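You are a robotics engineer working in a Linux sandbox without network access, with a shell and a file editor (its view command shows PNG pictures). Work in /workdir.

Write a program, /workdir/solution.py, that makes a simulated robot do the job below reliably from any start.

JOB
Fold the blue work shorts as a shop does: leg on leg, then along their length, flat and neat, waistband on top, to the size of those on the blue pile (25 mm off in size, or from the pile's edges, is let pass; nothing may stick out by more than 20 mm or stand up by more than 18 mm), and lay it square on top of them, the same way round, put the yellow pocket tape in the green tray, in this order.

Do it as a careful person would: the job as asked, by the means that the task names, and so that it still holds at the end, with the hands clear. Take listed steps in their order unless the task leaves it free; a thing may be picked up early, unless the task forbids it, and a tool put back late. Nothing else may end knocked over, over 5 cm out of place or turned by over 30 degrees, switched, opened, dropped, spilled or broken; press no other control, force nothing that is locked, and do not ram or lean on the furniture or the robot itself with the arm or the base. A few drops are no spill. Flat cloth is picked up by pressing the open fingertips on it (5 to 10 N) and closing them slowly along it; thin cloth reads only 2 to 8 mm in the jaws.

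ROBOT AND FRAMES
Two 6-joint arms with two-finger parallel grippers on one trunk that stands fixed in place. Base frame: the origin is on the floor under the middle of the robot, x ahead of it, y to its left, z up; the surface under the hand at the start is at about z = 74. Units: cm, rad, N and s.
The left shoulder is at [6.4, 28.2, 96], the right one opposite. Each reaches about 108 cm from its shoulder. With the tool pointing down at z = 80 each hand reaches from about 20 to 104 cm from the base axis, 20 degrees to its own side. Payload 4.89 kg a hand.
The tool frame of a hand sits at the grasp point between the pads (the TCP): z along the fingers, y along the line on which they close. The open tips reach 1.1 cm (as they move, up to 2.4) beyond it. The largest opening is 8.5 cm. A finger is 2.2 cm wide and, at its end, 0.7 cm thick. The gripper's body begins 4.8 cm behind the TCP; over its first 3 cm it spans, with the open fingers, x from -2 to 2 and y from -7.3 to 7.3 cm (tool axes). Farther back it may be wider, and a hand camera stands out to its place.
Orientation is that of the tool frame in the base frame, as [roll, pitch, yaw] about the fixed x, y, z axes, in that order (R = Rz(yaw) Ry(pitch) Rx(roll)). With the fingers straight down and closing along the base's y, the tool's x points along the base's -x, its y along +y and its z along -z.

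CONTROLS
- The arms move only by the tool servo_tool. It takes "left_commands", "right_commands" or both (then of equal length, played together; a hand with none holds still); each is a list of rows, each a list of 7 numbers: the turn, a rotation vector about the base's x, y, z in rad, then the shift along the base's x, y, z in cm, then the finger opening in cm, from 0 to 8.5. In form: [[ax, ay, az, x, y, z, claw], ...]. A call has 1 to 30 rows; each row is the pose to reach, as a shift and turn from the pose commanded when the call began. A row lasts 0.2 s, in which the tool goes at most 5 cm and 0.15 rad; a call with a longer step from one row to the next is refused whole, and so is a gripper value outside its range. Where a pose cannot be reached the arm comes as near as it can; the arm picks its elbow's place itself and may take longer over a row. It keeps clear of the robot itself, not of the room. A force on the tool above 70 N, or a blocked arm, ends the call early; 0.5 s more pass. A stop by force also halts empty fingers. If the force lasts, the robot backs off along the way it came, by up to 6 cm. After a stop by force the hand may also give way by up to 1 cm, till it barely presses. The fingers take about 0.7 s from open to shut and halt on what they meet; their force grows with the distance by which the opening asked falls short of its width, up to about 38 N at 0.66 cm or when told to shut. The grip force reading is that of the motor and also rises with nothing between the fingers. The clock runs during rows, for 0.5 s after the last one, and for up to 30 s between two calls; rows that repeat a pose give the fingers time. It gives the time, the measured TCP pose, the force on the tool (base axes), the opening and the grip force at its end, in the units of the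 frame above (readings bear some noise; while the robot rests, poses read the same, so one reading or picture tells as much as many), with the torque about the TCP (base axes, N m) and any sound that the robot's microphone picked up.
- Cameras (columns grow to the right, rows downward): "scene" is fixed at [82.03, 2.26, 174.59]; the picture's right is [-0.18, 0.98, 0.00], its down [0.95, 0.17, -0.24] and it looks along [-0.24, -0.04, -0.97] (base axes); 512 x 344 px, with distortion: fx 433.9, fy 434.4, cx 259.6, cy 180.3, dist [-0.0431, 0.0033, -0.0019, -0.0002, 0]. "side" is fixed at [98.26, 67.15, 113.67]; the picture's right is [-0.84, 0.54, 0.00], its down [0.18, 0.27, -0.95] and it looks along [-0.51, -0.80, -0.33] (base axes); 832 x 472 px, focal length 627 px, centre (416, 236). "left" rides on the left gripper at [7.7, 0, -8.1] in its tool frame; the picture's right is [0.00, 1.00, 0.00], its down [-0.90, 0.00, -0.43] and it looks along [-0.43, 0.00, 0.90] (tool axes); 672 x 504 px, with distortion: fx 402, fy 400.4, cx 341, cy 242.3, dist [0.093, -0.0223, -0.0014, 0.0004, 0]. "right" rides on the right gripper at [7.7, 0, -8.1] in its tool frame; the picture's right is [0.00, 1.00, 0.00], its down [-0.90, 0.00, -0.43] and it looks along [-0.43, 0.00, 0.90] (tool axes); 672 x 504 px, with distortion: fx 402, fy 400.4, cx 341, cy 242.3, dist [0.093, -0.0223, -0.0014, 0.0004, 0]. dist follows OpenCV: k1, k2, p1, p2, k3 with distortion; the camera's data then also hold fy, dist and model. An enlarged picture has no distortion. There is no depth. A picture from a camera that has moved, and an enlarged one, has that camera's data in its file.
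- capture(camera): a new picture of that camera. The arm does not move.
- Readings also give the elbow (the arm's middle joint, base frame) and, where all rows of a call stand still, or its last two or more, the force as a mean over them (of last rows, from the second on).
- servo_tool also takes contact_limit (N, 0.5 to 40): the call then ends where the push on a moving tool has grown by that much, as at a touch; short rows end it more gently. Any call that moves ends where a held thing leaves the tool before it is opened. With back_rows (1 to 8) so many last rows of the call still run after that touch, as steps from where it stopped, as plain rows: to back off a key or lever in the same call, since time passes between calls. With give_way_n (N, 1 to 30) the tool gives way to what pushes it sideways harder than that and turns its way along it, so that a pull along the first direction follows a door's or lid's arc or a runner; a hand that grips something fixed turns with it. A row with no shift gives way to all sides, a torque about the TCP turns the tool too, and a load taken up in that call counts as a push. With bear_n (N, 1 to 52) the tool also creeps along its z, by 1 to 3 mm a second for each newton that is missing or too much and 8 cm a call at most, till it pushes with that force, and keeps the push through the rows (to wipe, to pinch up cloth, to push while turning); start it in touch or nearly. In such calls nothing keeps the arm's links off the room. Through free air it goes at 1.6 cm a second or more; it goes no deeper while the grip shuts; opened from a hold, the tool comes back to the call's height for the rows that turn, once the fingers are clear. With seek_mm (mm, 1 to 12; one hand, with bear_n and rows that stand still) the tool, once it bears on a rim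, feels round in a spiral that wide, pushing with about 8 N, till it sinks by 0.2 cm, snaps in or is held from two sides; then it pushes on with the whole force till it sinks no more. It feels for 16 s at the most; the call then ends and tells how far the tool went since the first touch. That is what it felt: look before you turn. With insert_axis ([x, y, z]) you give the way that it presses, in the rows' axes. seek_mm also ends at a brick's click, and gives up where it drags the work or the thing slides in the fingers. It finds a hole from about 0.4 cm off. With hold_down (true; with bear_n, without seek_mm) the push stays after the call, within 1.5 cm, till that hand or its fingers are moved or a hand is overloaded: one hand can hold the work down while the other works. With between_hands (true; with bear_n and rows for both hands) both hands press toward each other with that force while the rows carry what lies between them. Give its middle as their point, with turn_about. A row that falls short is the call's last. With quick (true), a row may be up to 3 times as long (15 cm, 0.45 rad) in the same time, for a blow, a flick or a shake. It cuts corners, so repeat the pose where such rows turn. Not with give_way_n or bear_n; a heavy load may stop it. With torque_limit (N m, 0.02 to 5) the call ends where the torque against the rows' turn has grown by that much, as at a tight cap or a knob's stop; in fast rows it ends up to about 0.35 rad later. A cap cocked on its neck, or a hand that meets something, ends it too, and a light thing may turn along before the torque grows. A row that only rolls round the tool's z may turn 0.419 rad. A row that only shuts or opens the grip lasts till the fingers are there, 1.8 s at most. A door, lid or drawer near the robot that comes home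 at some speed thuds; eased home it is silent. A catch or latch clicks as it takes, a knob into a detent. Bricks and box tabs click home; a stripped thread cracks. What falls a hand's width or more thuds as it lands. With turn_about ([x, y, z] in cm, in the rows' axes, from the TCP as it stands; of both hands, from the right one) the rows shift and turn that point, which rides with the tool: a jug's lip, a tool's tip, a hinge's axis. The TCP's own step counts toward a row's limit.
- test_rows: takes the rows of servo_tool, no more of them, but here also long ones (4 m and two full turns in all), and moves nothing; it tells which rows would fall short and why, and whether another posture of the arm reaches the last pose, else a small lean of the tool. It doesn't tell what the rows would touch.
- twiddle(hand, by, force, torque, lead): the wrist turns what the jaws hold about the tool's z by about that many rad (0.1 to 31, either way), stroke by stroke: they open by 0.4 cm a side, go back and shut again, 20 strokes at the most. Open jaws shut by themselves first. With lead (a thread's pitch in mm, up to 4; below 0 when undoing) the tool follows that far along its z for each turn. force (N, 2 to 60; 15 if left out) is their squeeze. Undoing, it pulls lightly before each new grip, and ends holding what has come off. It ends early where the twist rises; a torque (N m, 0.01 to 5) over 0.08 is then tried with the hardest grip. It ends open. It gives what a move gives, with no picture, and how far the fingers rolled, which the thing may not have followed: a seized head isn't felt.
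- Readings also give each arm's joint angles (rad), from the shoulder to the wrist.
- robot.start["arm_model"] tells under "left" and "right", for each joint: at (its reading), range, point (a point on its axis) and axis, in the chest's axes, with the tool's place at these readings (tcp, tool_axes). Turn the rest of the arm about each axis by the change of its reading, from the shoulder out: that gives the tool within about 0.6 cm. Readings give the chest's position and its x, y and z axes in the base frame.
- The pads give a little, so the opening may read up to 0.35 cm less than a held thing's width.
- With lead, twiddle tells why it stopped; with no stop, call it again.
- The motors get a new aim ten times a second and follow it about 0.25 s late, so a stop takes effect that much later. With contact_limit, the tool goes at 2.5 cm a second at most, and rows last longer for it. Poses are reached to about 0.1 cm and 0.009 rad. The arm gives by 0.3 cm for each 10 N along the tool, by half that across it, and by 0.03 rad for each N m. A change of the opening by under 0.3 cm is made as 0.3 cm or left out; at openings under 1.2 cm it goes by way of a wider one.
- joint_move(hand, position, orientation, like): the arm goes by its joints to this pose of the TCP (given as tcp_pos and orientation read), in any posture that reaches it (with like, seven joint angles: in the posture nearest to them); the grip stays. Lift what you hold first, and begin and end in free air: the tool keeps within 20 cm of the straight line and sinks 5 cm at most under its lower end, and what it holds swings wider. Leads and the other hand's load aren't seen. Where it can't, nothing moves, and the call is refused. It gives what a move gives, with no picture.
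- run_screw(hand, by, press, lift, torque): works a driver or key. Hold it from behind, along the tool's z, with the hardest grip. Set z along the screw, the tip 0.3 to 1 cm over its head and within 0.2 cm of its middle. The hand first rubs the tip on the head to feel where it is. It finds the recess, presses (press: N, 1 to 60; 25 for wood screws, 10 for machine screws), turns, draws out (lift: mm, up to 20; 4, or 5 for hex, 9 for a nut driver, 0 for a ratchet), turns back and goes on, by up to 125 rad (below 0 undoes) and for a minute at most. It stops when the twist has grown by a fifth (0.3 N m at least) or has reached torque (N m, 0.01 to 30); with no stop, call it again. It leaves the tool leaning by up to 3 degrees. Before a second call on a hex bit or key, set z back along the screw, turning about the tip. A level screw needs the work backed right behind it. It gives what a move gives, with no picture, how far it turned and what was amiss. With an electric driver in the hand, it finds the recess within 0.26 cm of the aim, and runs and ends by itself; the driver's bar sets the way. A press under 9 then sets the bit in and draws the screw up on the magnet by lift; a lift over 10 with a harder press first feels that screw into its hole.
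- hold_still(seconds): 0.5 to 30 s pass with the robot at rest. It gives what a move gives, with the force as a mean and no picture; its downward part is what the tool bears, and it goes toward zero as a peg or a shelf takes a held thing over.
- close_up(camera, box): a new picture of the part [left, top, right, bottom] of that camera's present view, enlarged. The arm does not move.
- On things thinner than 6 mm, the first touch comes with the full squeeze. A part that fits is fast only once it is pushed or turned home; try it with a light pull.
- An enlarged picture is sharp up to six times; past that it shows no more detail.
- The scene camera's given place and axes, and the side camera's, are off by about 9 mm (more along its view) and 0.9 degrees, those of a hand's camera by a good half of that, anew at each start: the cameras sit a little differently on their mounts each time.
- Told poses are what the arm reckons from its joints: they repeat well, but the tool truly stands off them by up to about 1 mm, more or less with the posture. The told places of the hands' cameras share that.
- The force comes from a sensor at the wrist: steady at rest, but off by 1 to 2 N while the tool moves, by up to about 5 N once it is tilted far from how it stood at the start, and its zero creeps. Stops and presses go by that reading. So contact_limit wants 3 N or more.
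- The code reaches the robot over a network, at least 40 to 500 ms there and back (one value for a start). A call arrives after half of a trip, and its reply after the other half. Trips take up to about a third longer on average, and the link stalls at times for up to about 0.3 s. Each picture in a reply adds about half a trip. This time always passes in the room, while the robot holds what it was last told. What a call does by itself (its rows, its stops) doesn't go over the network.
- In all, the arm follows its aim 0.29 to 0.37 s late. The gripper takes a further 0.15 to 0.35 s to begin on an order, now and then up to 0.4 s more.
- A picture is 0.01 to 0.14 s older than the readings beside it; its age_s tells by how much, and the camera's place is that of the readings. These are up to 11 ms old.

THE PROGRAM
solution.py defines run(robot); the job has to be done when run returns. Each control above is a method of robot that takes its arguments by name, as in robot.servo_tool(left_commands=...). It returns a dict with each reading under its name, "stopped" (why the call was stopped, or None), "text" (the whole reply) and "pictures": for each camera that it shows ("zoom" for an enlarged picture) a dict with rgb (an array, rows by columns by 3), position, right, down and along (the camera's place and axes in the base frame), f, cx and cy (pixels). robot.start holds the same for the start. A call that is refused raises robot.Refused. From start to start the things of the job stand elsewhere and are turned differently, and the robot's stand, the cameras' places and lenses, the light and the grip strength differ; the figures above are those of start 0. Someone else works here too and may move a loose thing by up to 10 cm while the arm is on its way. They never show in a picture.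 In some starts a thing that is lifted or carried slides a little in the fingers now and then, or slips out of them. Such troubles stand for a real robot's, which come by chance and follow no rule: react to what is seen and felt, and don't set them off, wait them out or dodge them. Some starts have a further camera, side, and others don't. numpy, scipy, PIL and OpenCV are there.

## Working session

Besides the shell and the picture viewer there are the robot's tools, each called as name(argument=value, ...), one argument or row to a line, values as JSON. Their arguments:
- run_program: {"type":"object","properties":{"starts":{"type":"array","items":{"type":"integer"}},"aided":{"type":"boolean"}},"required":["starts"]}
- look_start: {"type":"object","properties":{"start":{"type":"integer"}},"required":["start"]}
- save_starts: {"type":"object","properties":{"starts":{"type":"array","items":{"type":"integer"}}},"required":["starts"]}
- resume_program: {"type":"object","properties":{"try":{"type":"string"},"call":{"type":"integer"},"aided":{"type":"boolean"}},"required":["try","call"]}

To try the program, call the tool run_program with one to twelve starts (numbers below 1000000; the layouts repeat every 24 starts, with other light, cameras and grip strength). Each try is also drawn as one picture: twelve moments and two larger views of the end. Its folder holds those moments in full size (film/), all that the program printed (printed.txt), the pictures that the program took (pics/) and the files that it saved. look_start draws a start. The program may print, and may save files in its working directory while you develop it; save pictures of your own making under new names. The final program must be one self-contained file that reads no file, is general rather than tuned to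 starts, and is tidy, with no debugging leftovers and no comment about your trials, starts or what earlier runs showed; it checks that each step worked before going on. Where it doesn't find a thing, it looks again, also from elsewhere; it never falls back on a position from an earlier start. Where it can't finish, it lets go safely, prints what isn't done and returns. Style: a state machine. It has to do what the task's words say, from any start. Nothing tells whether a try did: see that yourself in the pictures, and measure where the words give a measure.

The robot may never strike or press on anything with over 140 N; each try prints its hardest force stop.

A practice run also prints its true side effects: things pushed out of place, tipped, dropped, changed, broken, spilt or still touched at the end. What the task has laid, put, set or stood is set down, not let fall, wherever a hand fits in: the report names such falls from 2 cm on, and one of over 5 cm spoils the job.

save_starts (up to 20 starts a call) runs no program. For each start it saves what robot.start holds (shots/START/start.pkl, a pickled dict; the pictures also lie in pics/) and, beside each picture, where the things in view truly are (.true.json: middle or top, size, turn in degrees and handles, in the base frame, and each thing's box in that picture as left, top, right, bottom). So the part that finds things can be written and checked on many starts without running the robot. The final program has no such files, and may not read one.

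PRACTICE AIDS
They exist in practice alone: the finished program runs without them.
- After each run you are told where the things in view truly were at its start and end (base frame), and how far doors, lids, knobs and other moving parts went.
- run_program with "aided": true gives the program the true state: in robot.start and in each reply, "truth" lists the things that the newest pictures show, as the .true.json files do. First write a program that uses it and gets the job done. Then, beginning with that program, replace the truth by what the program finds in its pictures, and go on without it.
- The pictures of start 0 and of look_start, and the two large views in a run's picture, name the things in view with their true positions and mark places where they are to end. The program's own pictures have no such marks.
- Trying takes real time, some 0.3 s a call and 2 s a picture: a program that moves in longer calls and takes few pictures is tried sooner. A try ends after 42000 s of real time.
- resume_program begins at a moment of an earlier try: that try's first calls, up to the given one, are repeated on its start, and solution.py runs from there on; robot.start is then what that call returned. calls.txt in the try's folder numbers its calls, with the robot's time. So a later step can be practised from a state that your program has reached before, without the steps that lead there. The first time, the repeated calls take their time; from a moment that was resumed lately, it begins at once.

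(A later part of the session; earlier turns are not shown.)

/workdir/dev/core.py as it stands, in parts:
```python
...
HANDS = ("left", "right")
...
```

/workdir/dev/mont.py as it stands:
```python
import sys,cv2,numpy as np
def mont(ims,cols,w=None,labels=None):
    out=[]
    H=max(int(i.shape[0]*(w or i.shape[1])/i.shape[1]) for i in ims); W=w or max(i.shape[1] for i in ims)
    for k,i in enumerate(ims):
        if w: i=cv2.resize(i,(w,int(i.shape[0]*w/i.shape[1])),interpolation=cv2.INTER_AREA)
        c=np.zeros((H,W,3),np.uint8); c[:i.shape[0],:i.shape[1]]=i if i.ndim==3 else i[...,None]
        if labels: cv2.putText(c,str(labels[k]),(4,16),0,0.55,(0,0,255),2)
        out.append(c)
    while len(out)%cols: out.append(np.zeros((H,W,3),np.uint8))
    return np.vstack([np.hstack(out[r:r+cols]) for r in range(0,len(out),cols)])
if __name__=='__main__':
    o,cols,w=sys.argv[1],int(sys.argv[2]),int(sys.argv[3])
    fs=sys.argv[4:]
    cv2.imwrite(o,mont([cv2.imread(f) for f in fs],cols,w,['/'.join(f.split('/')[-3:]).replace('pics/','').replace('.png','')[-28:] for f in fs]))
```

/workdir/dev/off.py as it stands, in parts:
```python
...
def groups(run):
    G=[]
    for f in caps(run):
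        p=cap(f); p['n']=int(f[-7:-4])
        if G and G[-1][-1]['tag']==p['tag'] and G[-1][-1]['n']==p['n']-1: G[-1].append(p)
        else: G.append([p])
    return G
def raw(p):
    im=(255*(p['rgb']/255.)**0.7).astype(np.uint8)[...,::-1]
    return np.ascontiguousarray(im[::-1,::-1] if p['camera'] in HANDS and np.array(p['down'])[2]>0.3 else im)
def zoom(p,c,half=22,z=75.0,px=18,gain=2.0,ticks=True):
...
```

View /workdir/runs/009_start17/film.png

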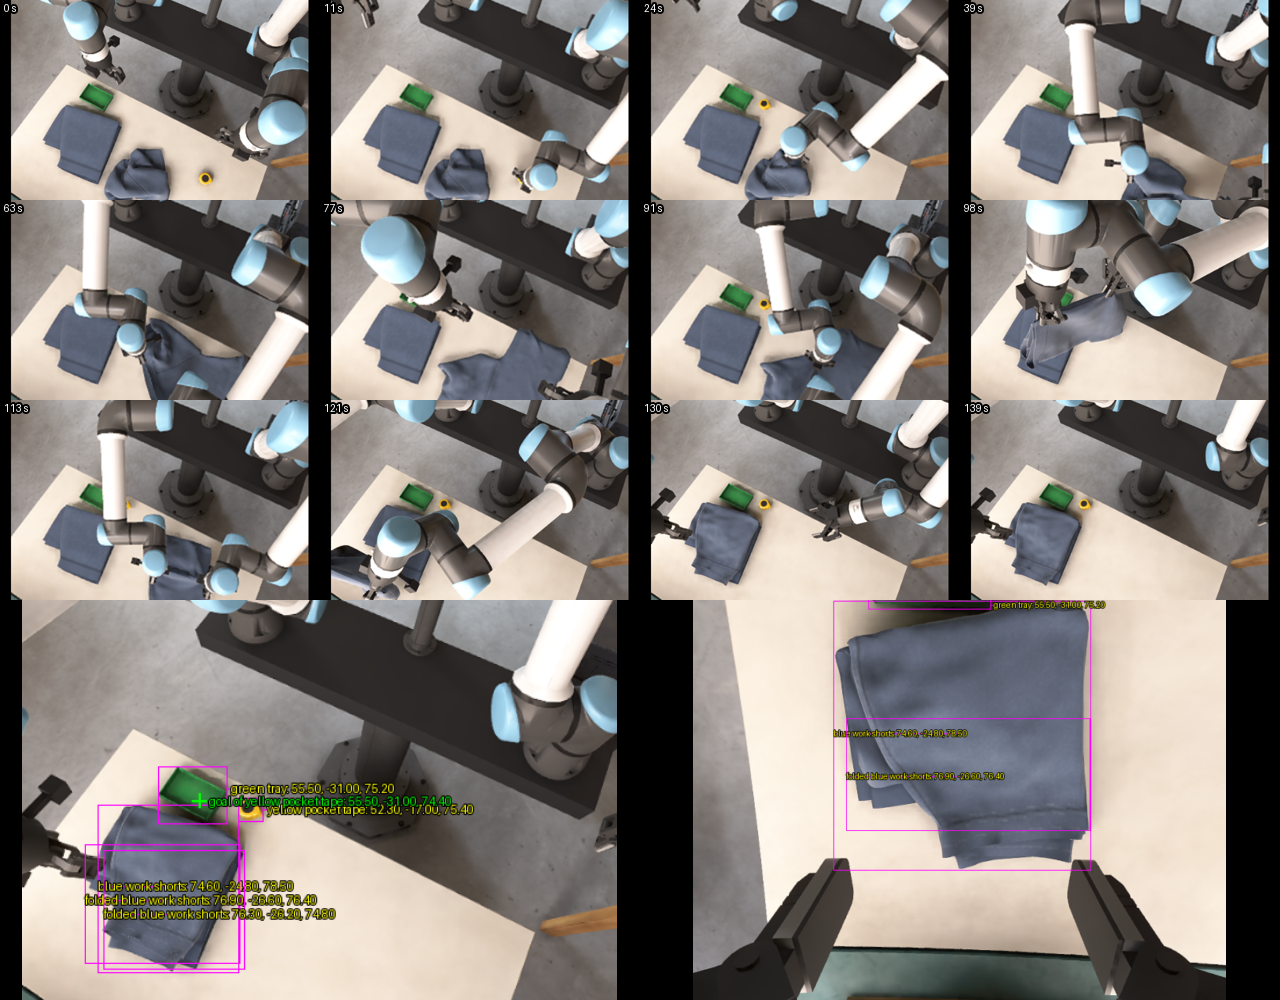

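```bash
cd /workdir/dev; cat > r3.py <<'EOF'
from off import *
ims=[]
for n in (15,12,13,17):
    G=groups(f'009_start{n}'); print(n,[(g[0]['tag'],[p['camera'][:2] for p in g]) for g in G])
    for tag,c in (('lay3',(74,14)),('lay4',(74,22))):
        g=[g for g in G if g[0]['tag']==tag][0]
        ims.append(zoom([p for p in g if p['camera'] in HANDS],c,(30,36),px=7))
cv2.imwrite('m1.png',mont(ims[0::2]+ims[1::2],4,500))
EOF
python3 r3.py
```

```text
15 [('survey', ['le', 'ri']), ('survey', ['le', 'ri']), ('tape', ['le']), ('heap', ['le', 'ri']), ('tail', ['ri']), ('lay2', ['le', 'ri']), ('stretchW', ['si']), ('lay3', ['le', 'ri', 'si']), ('pinchCK', ['le', 'ri']), ('hangCK', ['si', 'sc']), ('lay4', ['le', 'ri', 'si']), ('pinchKM', ['le', 'ri']), ('hangKM', ['si', 'sc']), ('onpile', ['si', 'le', 'ri']), ('release', ['ri', 'le', 'si', 'sc']), ('pat', ['ri', 'si'])]
12 [('survey', ['le', 'ri']), ('survey', ['le', 'ri']), ('tape', ['le']), ('heap', ['le', 'ri']), ('tail', ['ri']), ('lay2', ['le', 'ri']), ('stretchW', ['si']), ('lay3', ['le', 'ri', 'si']), ('pinchCK', ['le', 'ri']), ('hangCK', ['si', 'sc']), ('lay4', ['le', 'ri', 'si']), ('pinchKM', ['le', 'ri']), ('hangKM', ['si', 'sc']), ('onpile', ['si', 'le', 'ri']), ('release', ['ri', 'si']), ('pull', ['ri', 'le', 'si', 'sc']), ('pat', ['ri', 'si'])]
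13 [('survey', ['le', 'ri']), ('survey', ['le', 'ri']), ('tape', ['le']), ('heap', ['le', 'ri']), ('tail', ['ri']), ('lay2', ['le', 'ri']), ('stretchW', ['si']), ('lay3', ['le', 'ri', 'si']), ('pinchCK', ['le', 'ri']), ('hangCK', ['si', 'sc']), ('lay4', ['le', 'ri', 'si']), ('pinchKM', ['le', 'ri']), ('hangKM', ['si', 'sc']), ('onpile', ['si', 'le', 'ri']), ('release', ['ri', 'si']), ('release', ['ri', 'le', 'si', 'sc']), ('pat', ['ri', 'si'])]
17 [('survey', ['le', 'ri']), ('survey', ['le', 'ri']), ('tape', ['le']), ('heap', ['le', 'ri']), ('tail', ['ri']), ('lay2', ['le', 'ri']), ('stretchW', ['si']), ('lay3', ['le', 'ri', 'si']), ('pinchCK', ['le', 'ri']), ('hangCK', ['si', 'sc']), ('lay4', ['le', 'ri', 'si']), ('pinchKM', ['le', 'ri']), ('hangKM', ['si', 'sc']), ('onpile', ['si', 'le', 'ri']), ('release', ['ri', 'le', 'si', 'sc']), ('pat', ['ri', 'si'])]
```

View /workdir/dev/m1.png

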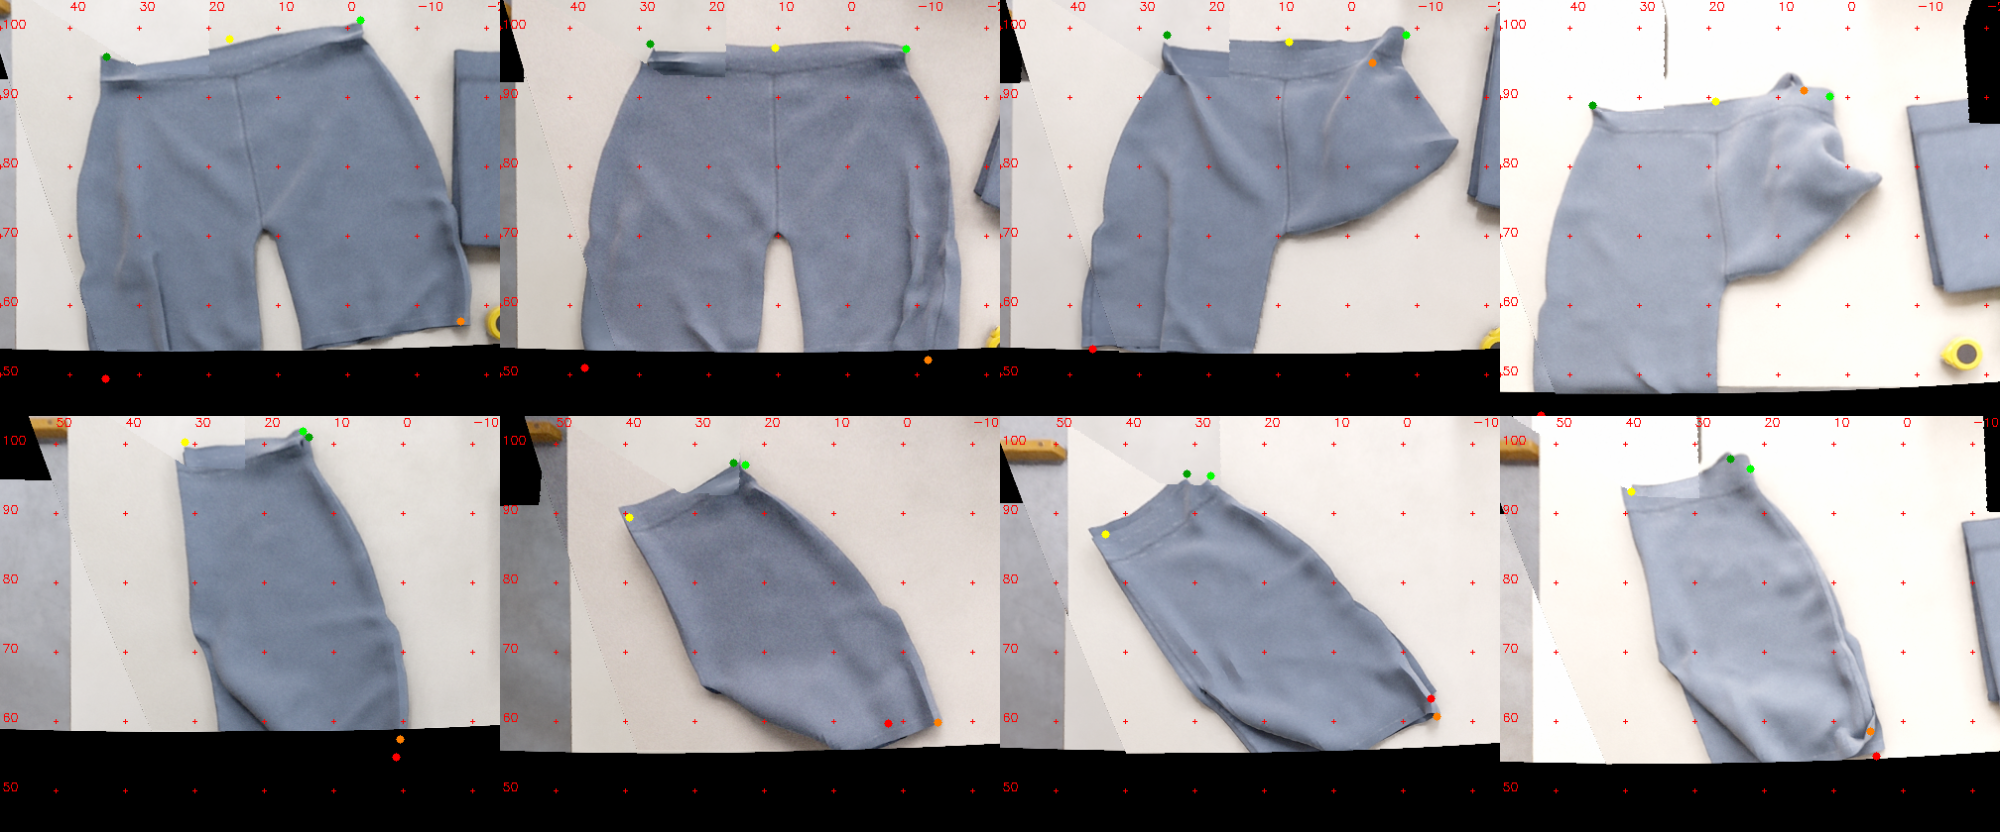

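```bash
cd /workdir/dev; cat > r3.py <<'EOF'
from off import *
ims=[]
for n in (15,12,13,17):
    G=groups(f'009_start{n}')
    def g(tag,cam,k=0): return [p for q in G if q[0]['tag']==tag for p in q if p['camera']==cam][k]
    ims+= [raw(g('hangCK','side')),raw(g('lay4','side')),raw(g('hangKM','side')),raw(g('pat','right'))]
cv2.imwrite('m1.png',mont(ims,4,500))
EOF
python3 r3.py
```

```text
(no output)
```

View /workdir/dev/m1.png

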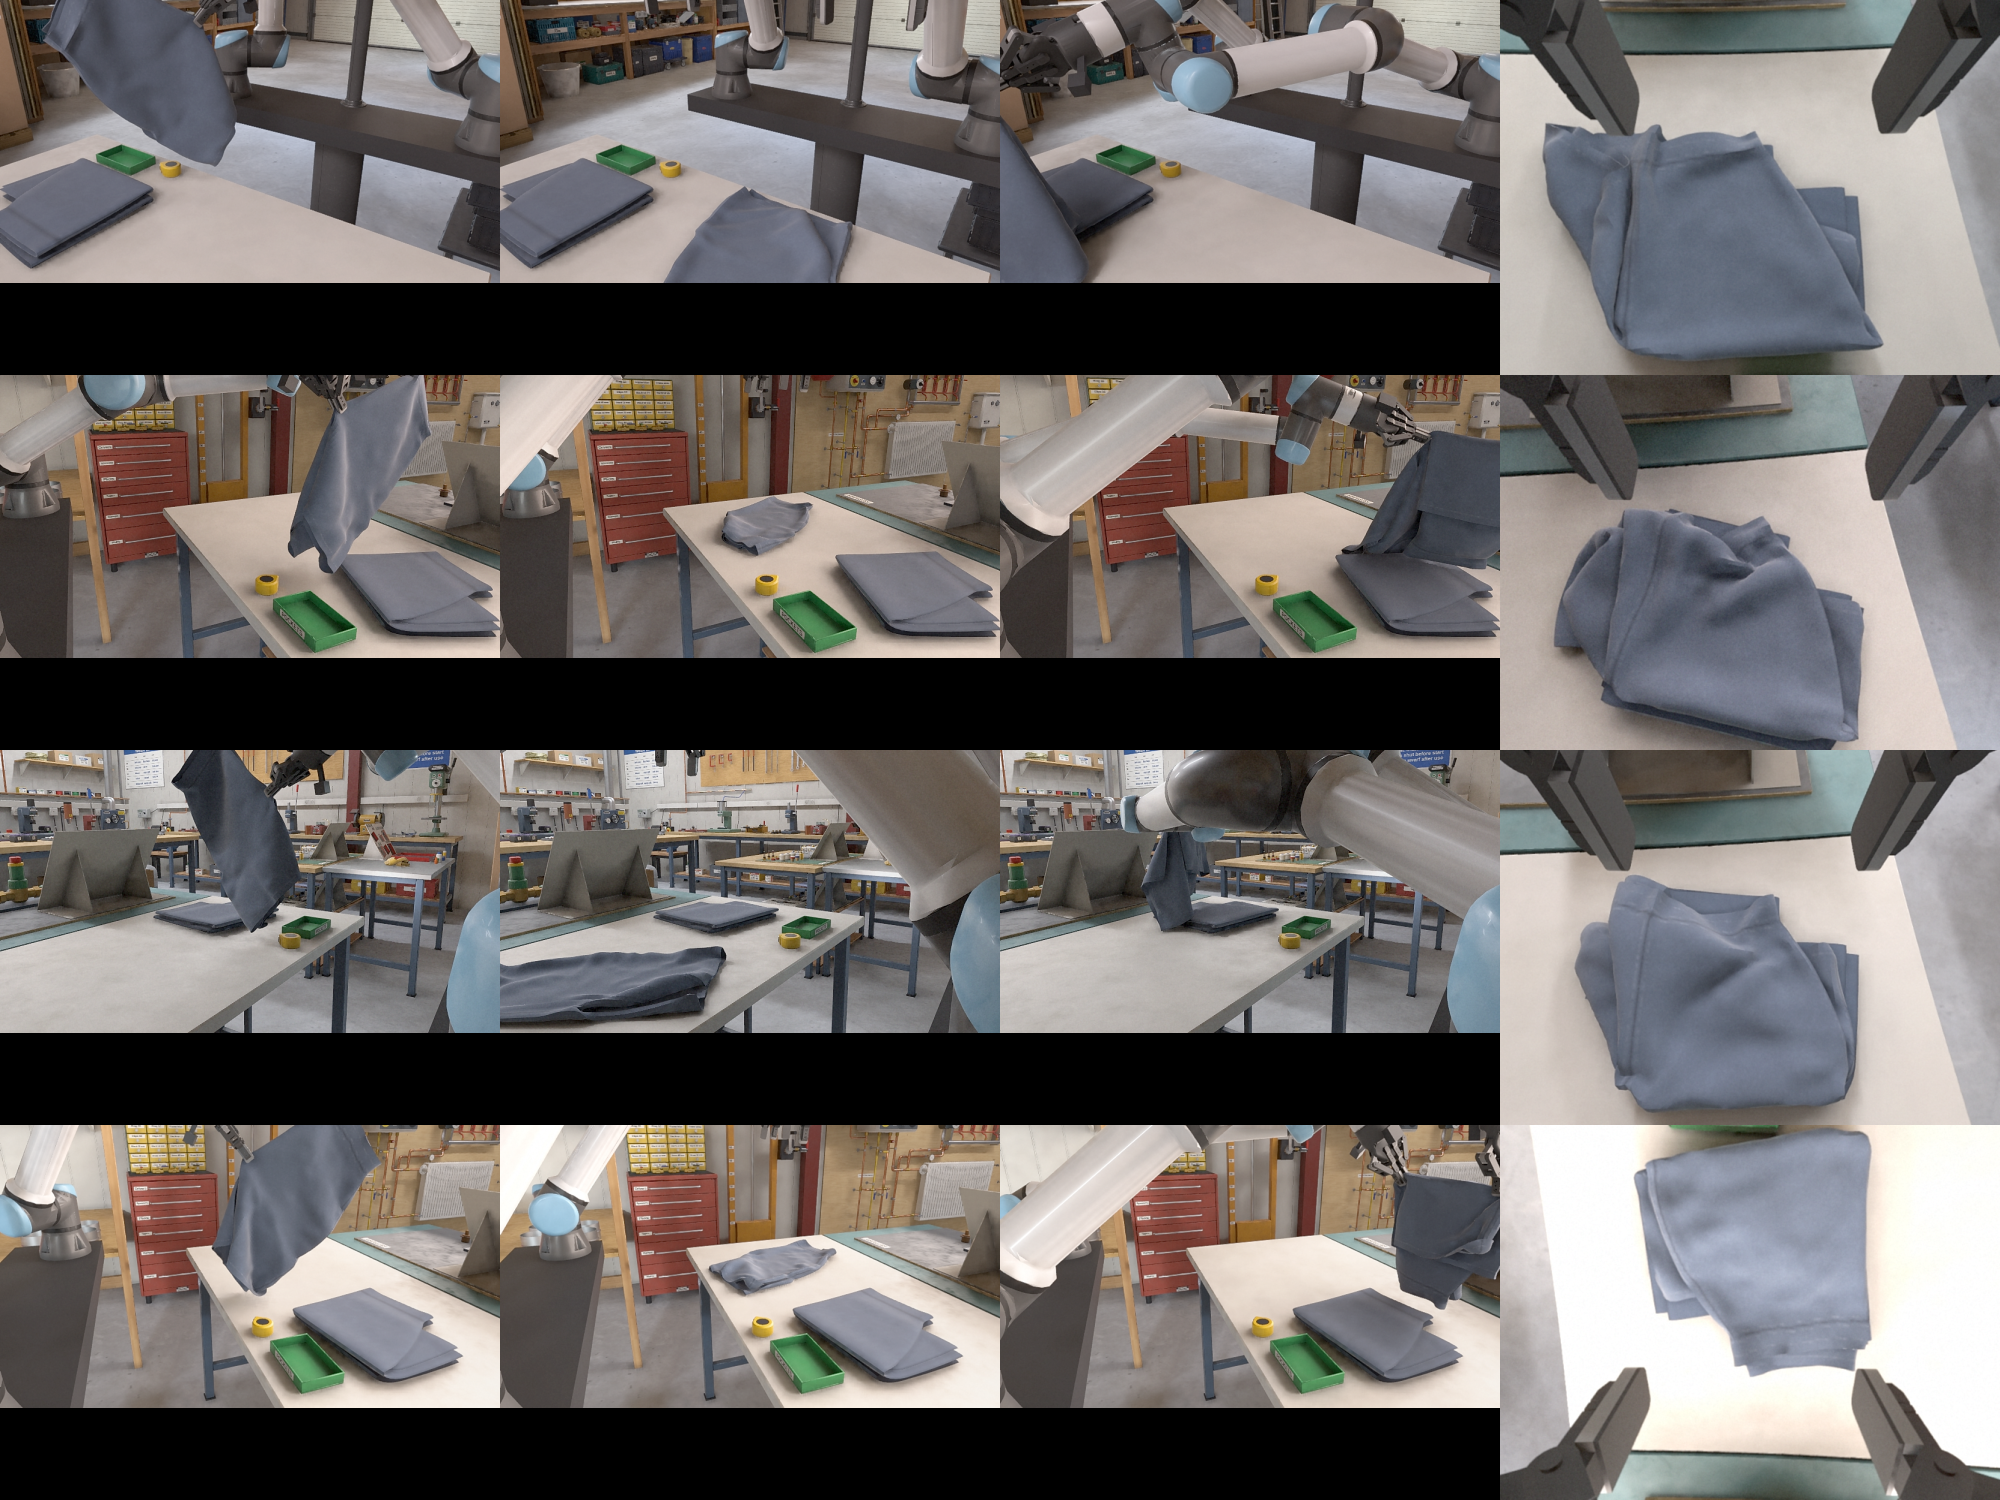

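```bash
cd /workdir/dev; cat > r3.py <<'EOF'
from off import *
ims=[]
for n in (15,12,13,17):
    G=groups(f'009_start{n}')
    def g(tag,cam,k=0): return [p for q in G if q[0]['tag']==tag for p in q if p['camera']==cam][k]
    def crop(p):
        im=(255*(p['rgb']/255.)**0.55).astype(np.uint8)[...,::-1]; return np.ascontiguousarray(im[200:504,140:540])
    ims+= [crop(g('pinchKM','left')),crop(g('pinchKM','right')),crop(g('onpile','left')),crop(g('onpile','right'))]
cv2.imwrite('m1.png',mont(ims,4,480))
EOF
python3 r3.py; cd ../runs; for n in 15 12 13 17; do echo == $n; awk '/^== lay4/{p=1} p' 009_start$n/log.txt | grep "^==\|  own" | head -14 | cut -c1-170; done; grep -A12 "^None" 009_start15/log.txt | head -30
```

```text
== 15
== lay4
       own [[54.8, 1.0, 74.5], [57.4, 0.3, 76.4], [101.8, 14.3, 75.6], [101.0, 13.5, 74.9]] neck [100.2, 31.4, 74.8] top 77.6 open 0.48
       own [[54.8, 1.0, 74.5], [57.4, 0.3, 76.4], [101.8, 14.3, 75.6], [101.0, 13.5, 74.9]] neck [100.2, 31.4, 74.8] top 77.6 open 0.48
== pinchKM
       own [[54.8, 1.0, 74.5], [57.4, 0.3, 76.4], [101.8, 14.3, 75.6], [101.0, 13.5, 74.9]] neck [100.2, 31.4, 74.8] top 77.6 open 0.48
       own [[56.0, 0.4, 74.7], [59.1, 1.0, 77.4], [100.9, 14.4, 75.8], [100.1, 13.7, 74.9]] neck [98.9, 31.6, 75.2] top 78.3 open 0.47
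== hangKM
       own [[103.1, -4.3, 74.1], [93.6, -42.8, 90.3], [97.8, -30.2, 77.5], [97.9, -14.7, 74.1]] neck [97.5, -21.0, 78.1] top 106.2 open 0.15
       own [[103.4, -5.1, 74.1], [93.7, -43.1, 90.6], [98.2, -30.4, 77.9], [97.9, -14.8, 74.1]] neck [97.8, -21.5, 78.5] top 106.6 open 0.15
== onpile
       own [[99.3, -2.3, 77.1], [79.6, -43.5, 77.4], [97.7, -31.8, 76.8], [98.7, -12.3, 74.5]] neck [96.5, -17.9, 80.7] top 82.8 open 0.39
== release
       own [[99.4, -2.4, 76.7], [79.6, -43.5, 77.4], [97.7, -31.8, 76.7], [98.7, -12.4, 74.4]] neck [96.7, -17.9, 80.7] top 82.7 open 0.4
== pat
== 12
== lay4
       own [[59.6, 2.1, 75.7], [59.8, -5.0, 75.8], [96.9, 22.7, 76.4], [97.2, 24.3, 74.6]] neck [89.4, 39.3, 76.0] top 79.0 open 0.43
== pinchKM
       own [[59.6, 2.2, 75.8], [59.9, -5.0, 75.7], [96.9, 22.7, 76.4], [97.2, 24.3, 74.6]] neck [89.4, 39.3, 76.0] top 79.0 open 0.43
       own [[60.2, 2.7, 75.8], [60.8, -4.0, 76.2], [96.4, 22.8, 76.9], [97.0, 24.2, 74.7]] neck [88.8, 38.9, 76.6] top 78.9 open 0.42
== hangKM
       own [[79.7, -11.8, 74.1], [93.2, -49.4, 89.0], [97.6, -37.0, 77.7], [92.1, -22.1, 74.1]] neck [90.4, -22.9, 76.7] top 106.8 open 0.16
       own [[81.4, -13.5, 74.1], [93.9, -51.9, 89.3], [98.7, -39.5, 77.8], [92.1, -22.5, 74.1]] neck [90.7, -24.5, 77.3] top 106.9 open 0.16
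== onpile
       own [[81.6, -12.6, 74.1], [81.5, -50.4, 77.9], [97.0, -40.9, 77.6], [92.1, -22.5, 74.1]] neck [90.8, -24.7, 77.3] top 83.0 open 0.35
== release
       own [[81.6, -12.6, 74.1], [81.5, -50.5, 77.8], [97.0, -40.9, 77.5], [92.1, -22.5, 74.1]] neck [90.8, -24.7, 77.3] top 83.0 open 0.35
== pull
       own [[81.6, -12.6, 74.1], [81.5, -50.4, 77.9], [97.0, -40.9, 77.4], [92.1, -22.5, 74.1]] neck [90.8, -24.7, 77.3] top 82.4 open 0.35
== 13
== lay4
       own [[63.2, -4.1, 74.1], [60.7, -4.9, 76.1], [95.4, 27.6, 76.7], [95.7, 31.1, 74.6]] neck [87.0, 42.8, 76.0] top 77.6 open 0.48
       own [[63.2, -4.1, 74.1], [60.7, -4.9, 76.1], [95.4, 27.6, 76.7], [95.7, 31.1, 74.6]] neck [87.0, 42.8, 76.0] top 77.6 open 0.48
== pinchKM
       own [[63.2, -4.1, 74.1], [60.7, -4.9, 76.1], [95.4, 27.6, 76.7], [95.7, 31.1, 74.6]] neck [87.0, 42.8, 76.0] top 77.6 open 0.48
       own [[63.8, -3.7, 74.1], [61.2, -2.9, 76.4], [94.3, 27.3, 76.9], [94.7, 30.9, 74.7]] neck [85.8, 42.2, 76.6] top 77.8 open 0.46
== hangKM
       own [[89.1, -11.6, 74.1], [96.9, -41.5, 85.1], [99.5, -34.2, 80.5], [93.5, -17.6, 74.7]] neck [96.3, -24.1, 80.5] top 107.1 open 0.13
       own [[89.9, -13.6, 74.1], [98.3, -44.1, 85.5], [100.9, -36.6, 81.0], [93.6, -18.2, 75.8]] neck [97.2, -26.9, 80.9] top 107.5 open 0.14
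== onpile
       own [[86.0, -12.5, 74.1], [88.4, -46.1, 78.4], [96.8, -39.5, 79.1], [92.6, -18.1, 75.6]] neck [97.5, -24.9, 79.9] top 83.5 open 0.33
== release
       own [[86.0, -12.5, 74.1], [88.4, -46.2, 78.4], [96.8, -39.5, 79.0], [92.6, -18.0, 75.6]] neck [97.5, -24.9, 79.9] top 83.5 open 0.33
       own [[86.0, -12.5, 74.1], [88.4, -46.2, 78.4], [96.8, -39.5, 79.0], [92.6, -18.0, 75.6]] neck [97.6, -25.0, 79.8] top 83.5 open 0.33
== 17
== lay4
       own [[55.0, 3.8, 74.1], [58.5, 4.7, 78.0], [96.4, 22.0, 77.1], [97.8, 24.8, 75.2]] neck [93.1, 39.1, 77.2] top 78.4 open 0.46
       own [[55.0, 3.8, 74.1], [58.5, 4.7, 78.0], [96.4, 22.0, 77.1], [97.8, 24.8, 75.2]] neck [93.1, 39.1, 77.2] top 78.4 open 0.46
== pinchKM
       own [[55.0, 3.8, 74.1], [58.6, 4.8, 78.0], [96.4, 22.0, 77.1], [97.8, 24.8, 75.2]] neck [93.1, 39.1, 77.2] top 78.4 open 0.46
       own [[56.6, 4.0, 74.1], [60.4, 5.6, 78.0], [94.1, 21.7, 77.7], [96.1, 24.1, 75.3]] neck [91.1, 38.1, 77.6] top 78.5 open 0.42
== hangKM
       own [[94.1, -36.4, 88.4], [89.9, -35.2, 96.6], [99.2, -26.6, 80.1], [94.3, -26.3, 76.5]] neck [97.9, -12.0, 77.6] top 107.2 open 0.12
       own [[94.2, -36.4, 88.9], [89.8, -35.1, 97.2], [99.2, -26.6, 80.6], [94.4, -26.3, 77.0]] neck [97.7, -12.1, 78.0] top 107.6 open 0.13
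== onpile
       own [[81.3, -38.7, 78.3], [71.0, -39.0, 78.1], [90.3, -27.9, 80.7], [92.9, -26.5, 77.0]] neck [90.4, -12.6, 80.8] top 80.9 open 0.31
== release
       own [[81.3, -38.6, 78.2], [71.0, -38.8, 78.3], [90.4, -27.9, 80.6], [93.0, -26.5, 77.0]] neck [90.4, -12.5, 80.8] top 81.4 open 0.31
== pat
None
time: 106.9
left_tcp_pos: [94.6, 15.39, 76.8]
left_orientation: [-3.142, 0.091, -2.955]
left_wrist_force: [0.9, -0.3, 7.3]
left_mean force: [0.43, -0.01, 7.07]
left_wrist_torque: [-0.04, 0.04, -0.02]
left_opening: 0.52
left_finger_force: 28.2
left_joint angles: [0.154, 1.309, 0.0, 0.442, 1.836, 1.6, 0.34]
left_elbow: [46.51, 35.01, 107.0]
right_tcp_pos: [72.67, 12.69, 76.84]
right_orientation: [-3.14, 0.177, -2.956]
--
None
time: 139.2
left_tcp_pos: [72.3, 27.64, 76.87]
left_orientation: [3.133, 0.0, 1.633]
left_wrist_force: [1.1, 0.7, 6.7]
left_mean force: [1.13, 0.62, 6.37]
left_wrist_torque: [-0.12, -0.1, 0.01]
left_opening: 0.8
left_finger_force: 5.2
left_joint angles: [0.014, 0.717, 0.0, 1.616, 2.342, 1.571, -1.494]
left_elbow: [33.89, 40.9, 127.97]
right_tcp_pos: [73.73, 3.87, 76.87]
right_orientation: [-3.141, -0.002, -1.504]
```

View /workdir/dev/m1.png

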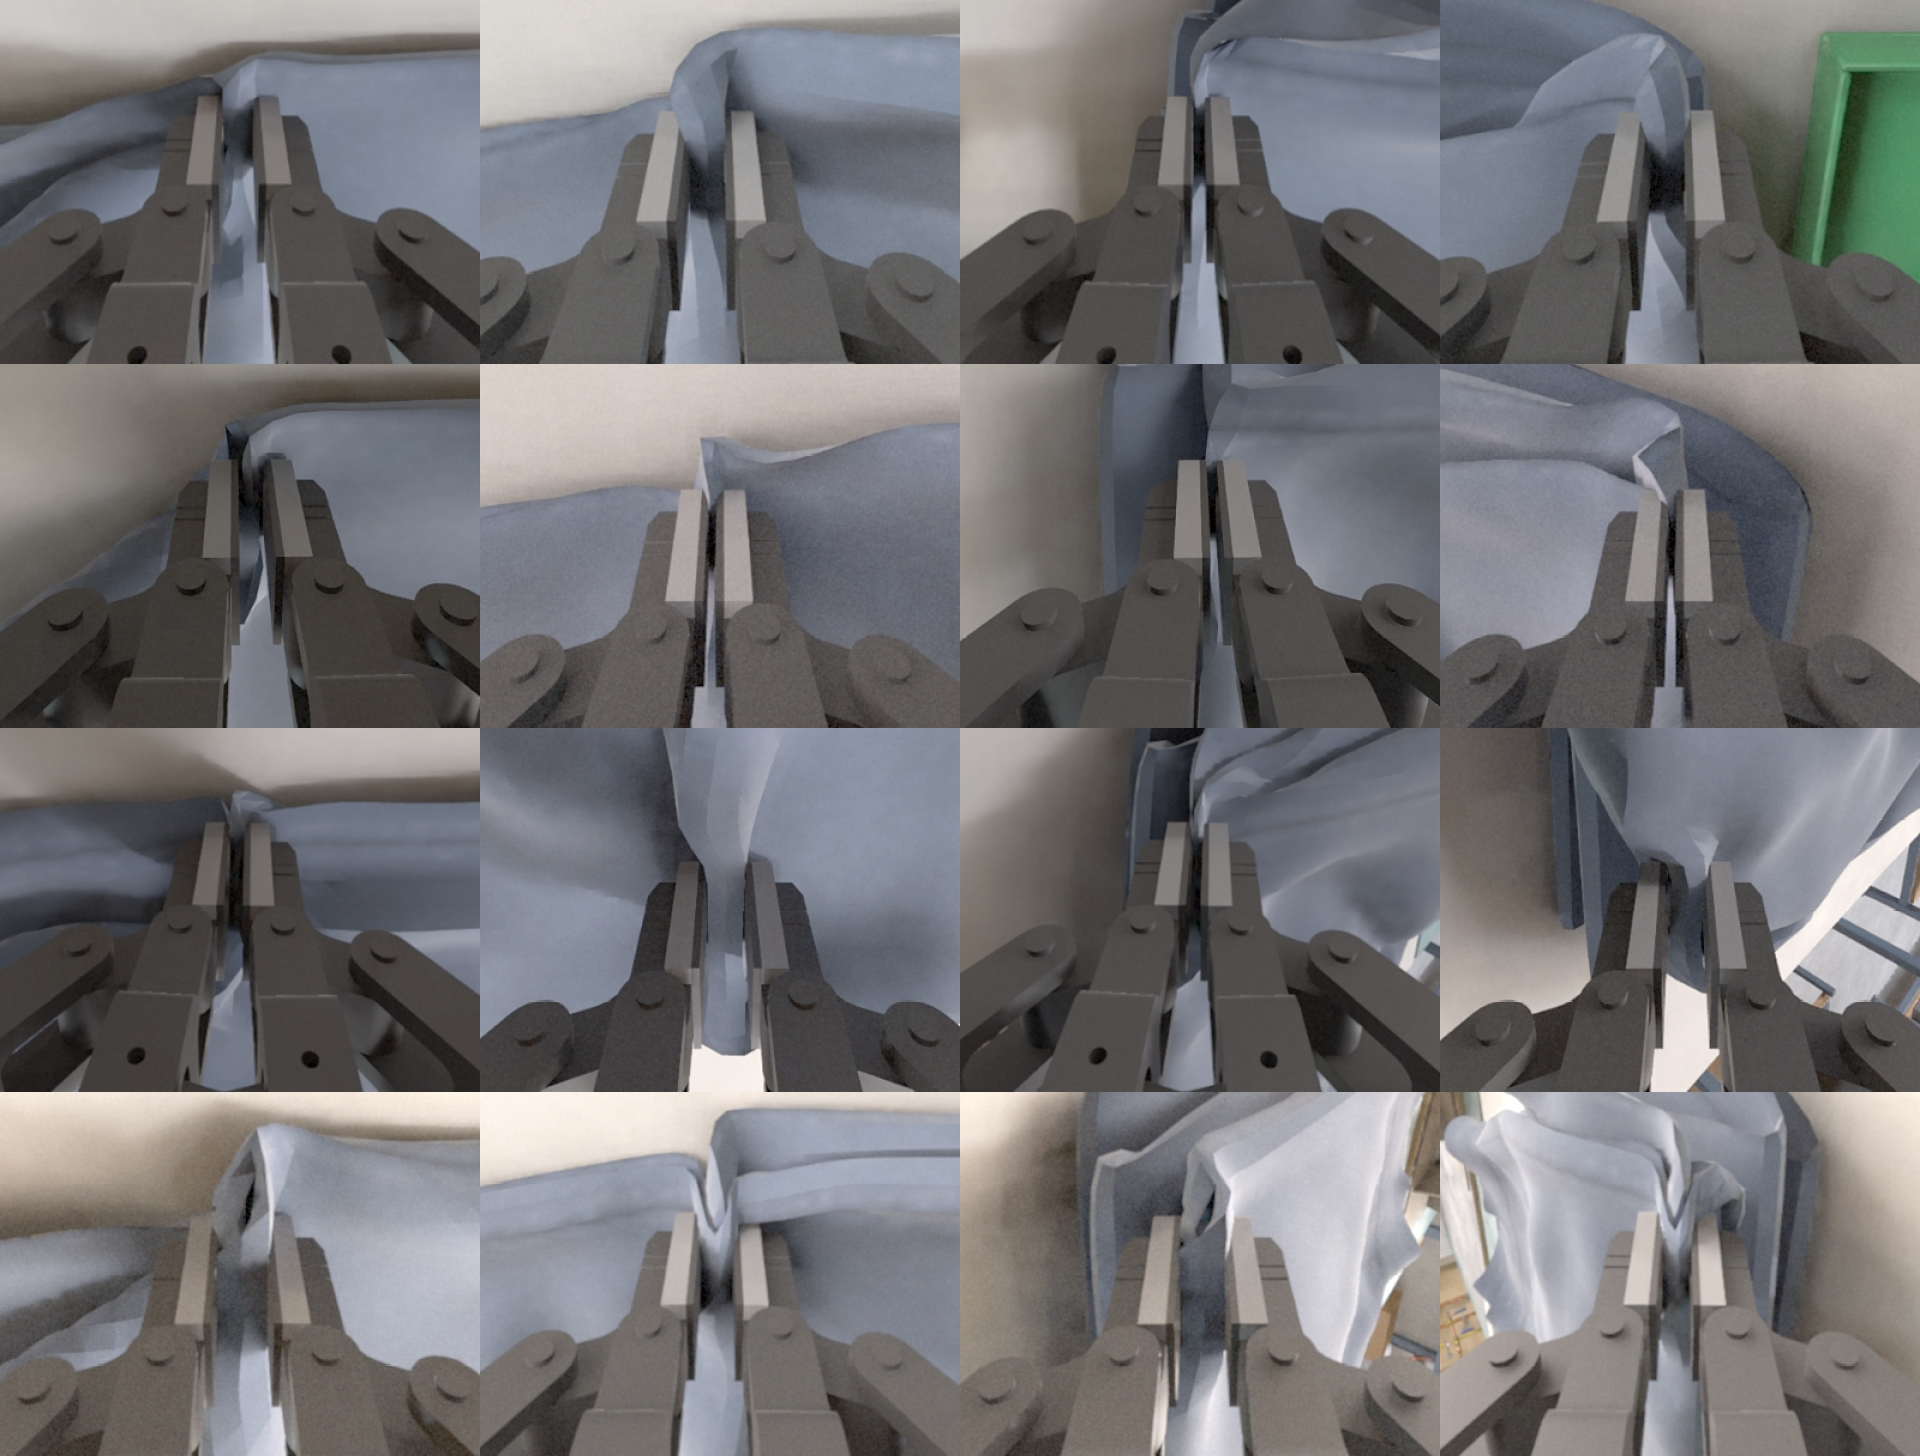

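```bash
cd /workdir/dev; cat > r3.py <<'EOF'
from off import *
G=groups(f'009_start17')
def g(tag,cam,k=0): return [p for q in G if q[0]['tag']==tag for p in q if p['camera']==cam][k]
def up(im,box,k): return cv2.resize(im[box[1]:box[3],box[0]:box[2]],None,fx=k,fy=k,interpolation=cv2.INTER_CUBIC)
ims=[raw(g('release','left')),up(raw(g('pat','side')),(440,230,832,472),2),up(raw(g('hangKM','side')),(560,40,832,340),2),up(raw(g('lay4','side')),(320,160,600,300),3),zoom(g('pat','right'),(76,-26),22,z=80,px=14),up(raw(g('hangCK','side')),(330,0,680,300),2)]
cv2.imwrite('m1.png',mont(ims,3,660))
ims=[]
for n in (3,21):
    G=groups(f'009_start{n}')
    for q in G:
        if q[0]['tag'] in('heap','tail','lay2'): ims.append(zoom([p for p in q if p['camera']==('left' if q[0]['tag']=='heap' else p['camera'])],(72 if n==3 else 58,14),(32,40),px=5))
for n in (15,13,12,17):
    G=groups(f'009_start{n}')
    for q in G:
        if q[0]['tag'] in('heap','tail','lay2'): ims.append(zoom([p for p in q if p['camera']==('left' if q[0]['tag']=='heap' else p['camera'])],(72,14),(32,40),px=5))
cv2.imwrite('m2.png',mont(ims,6,330))
EOF
python3 r3.py
```

```text
(no output)
```

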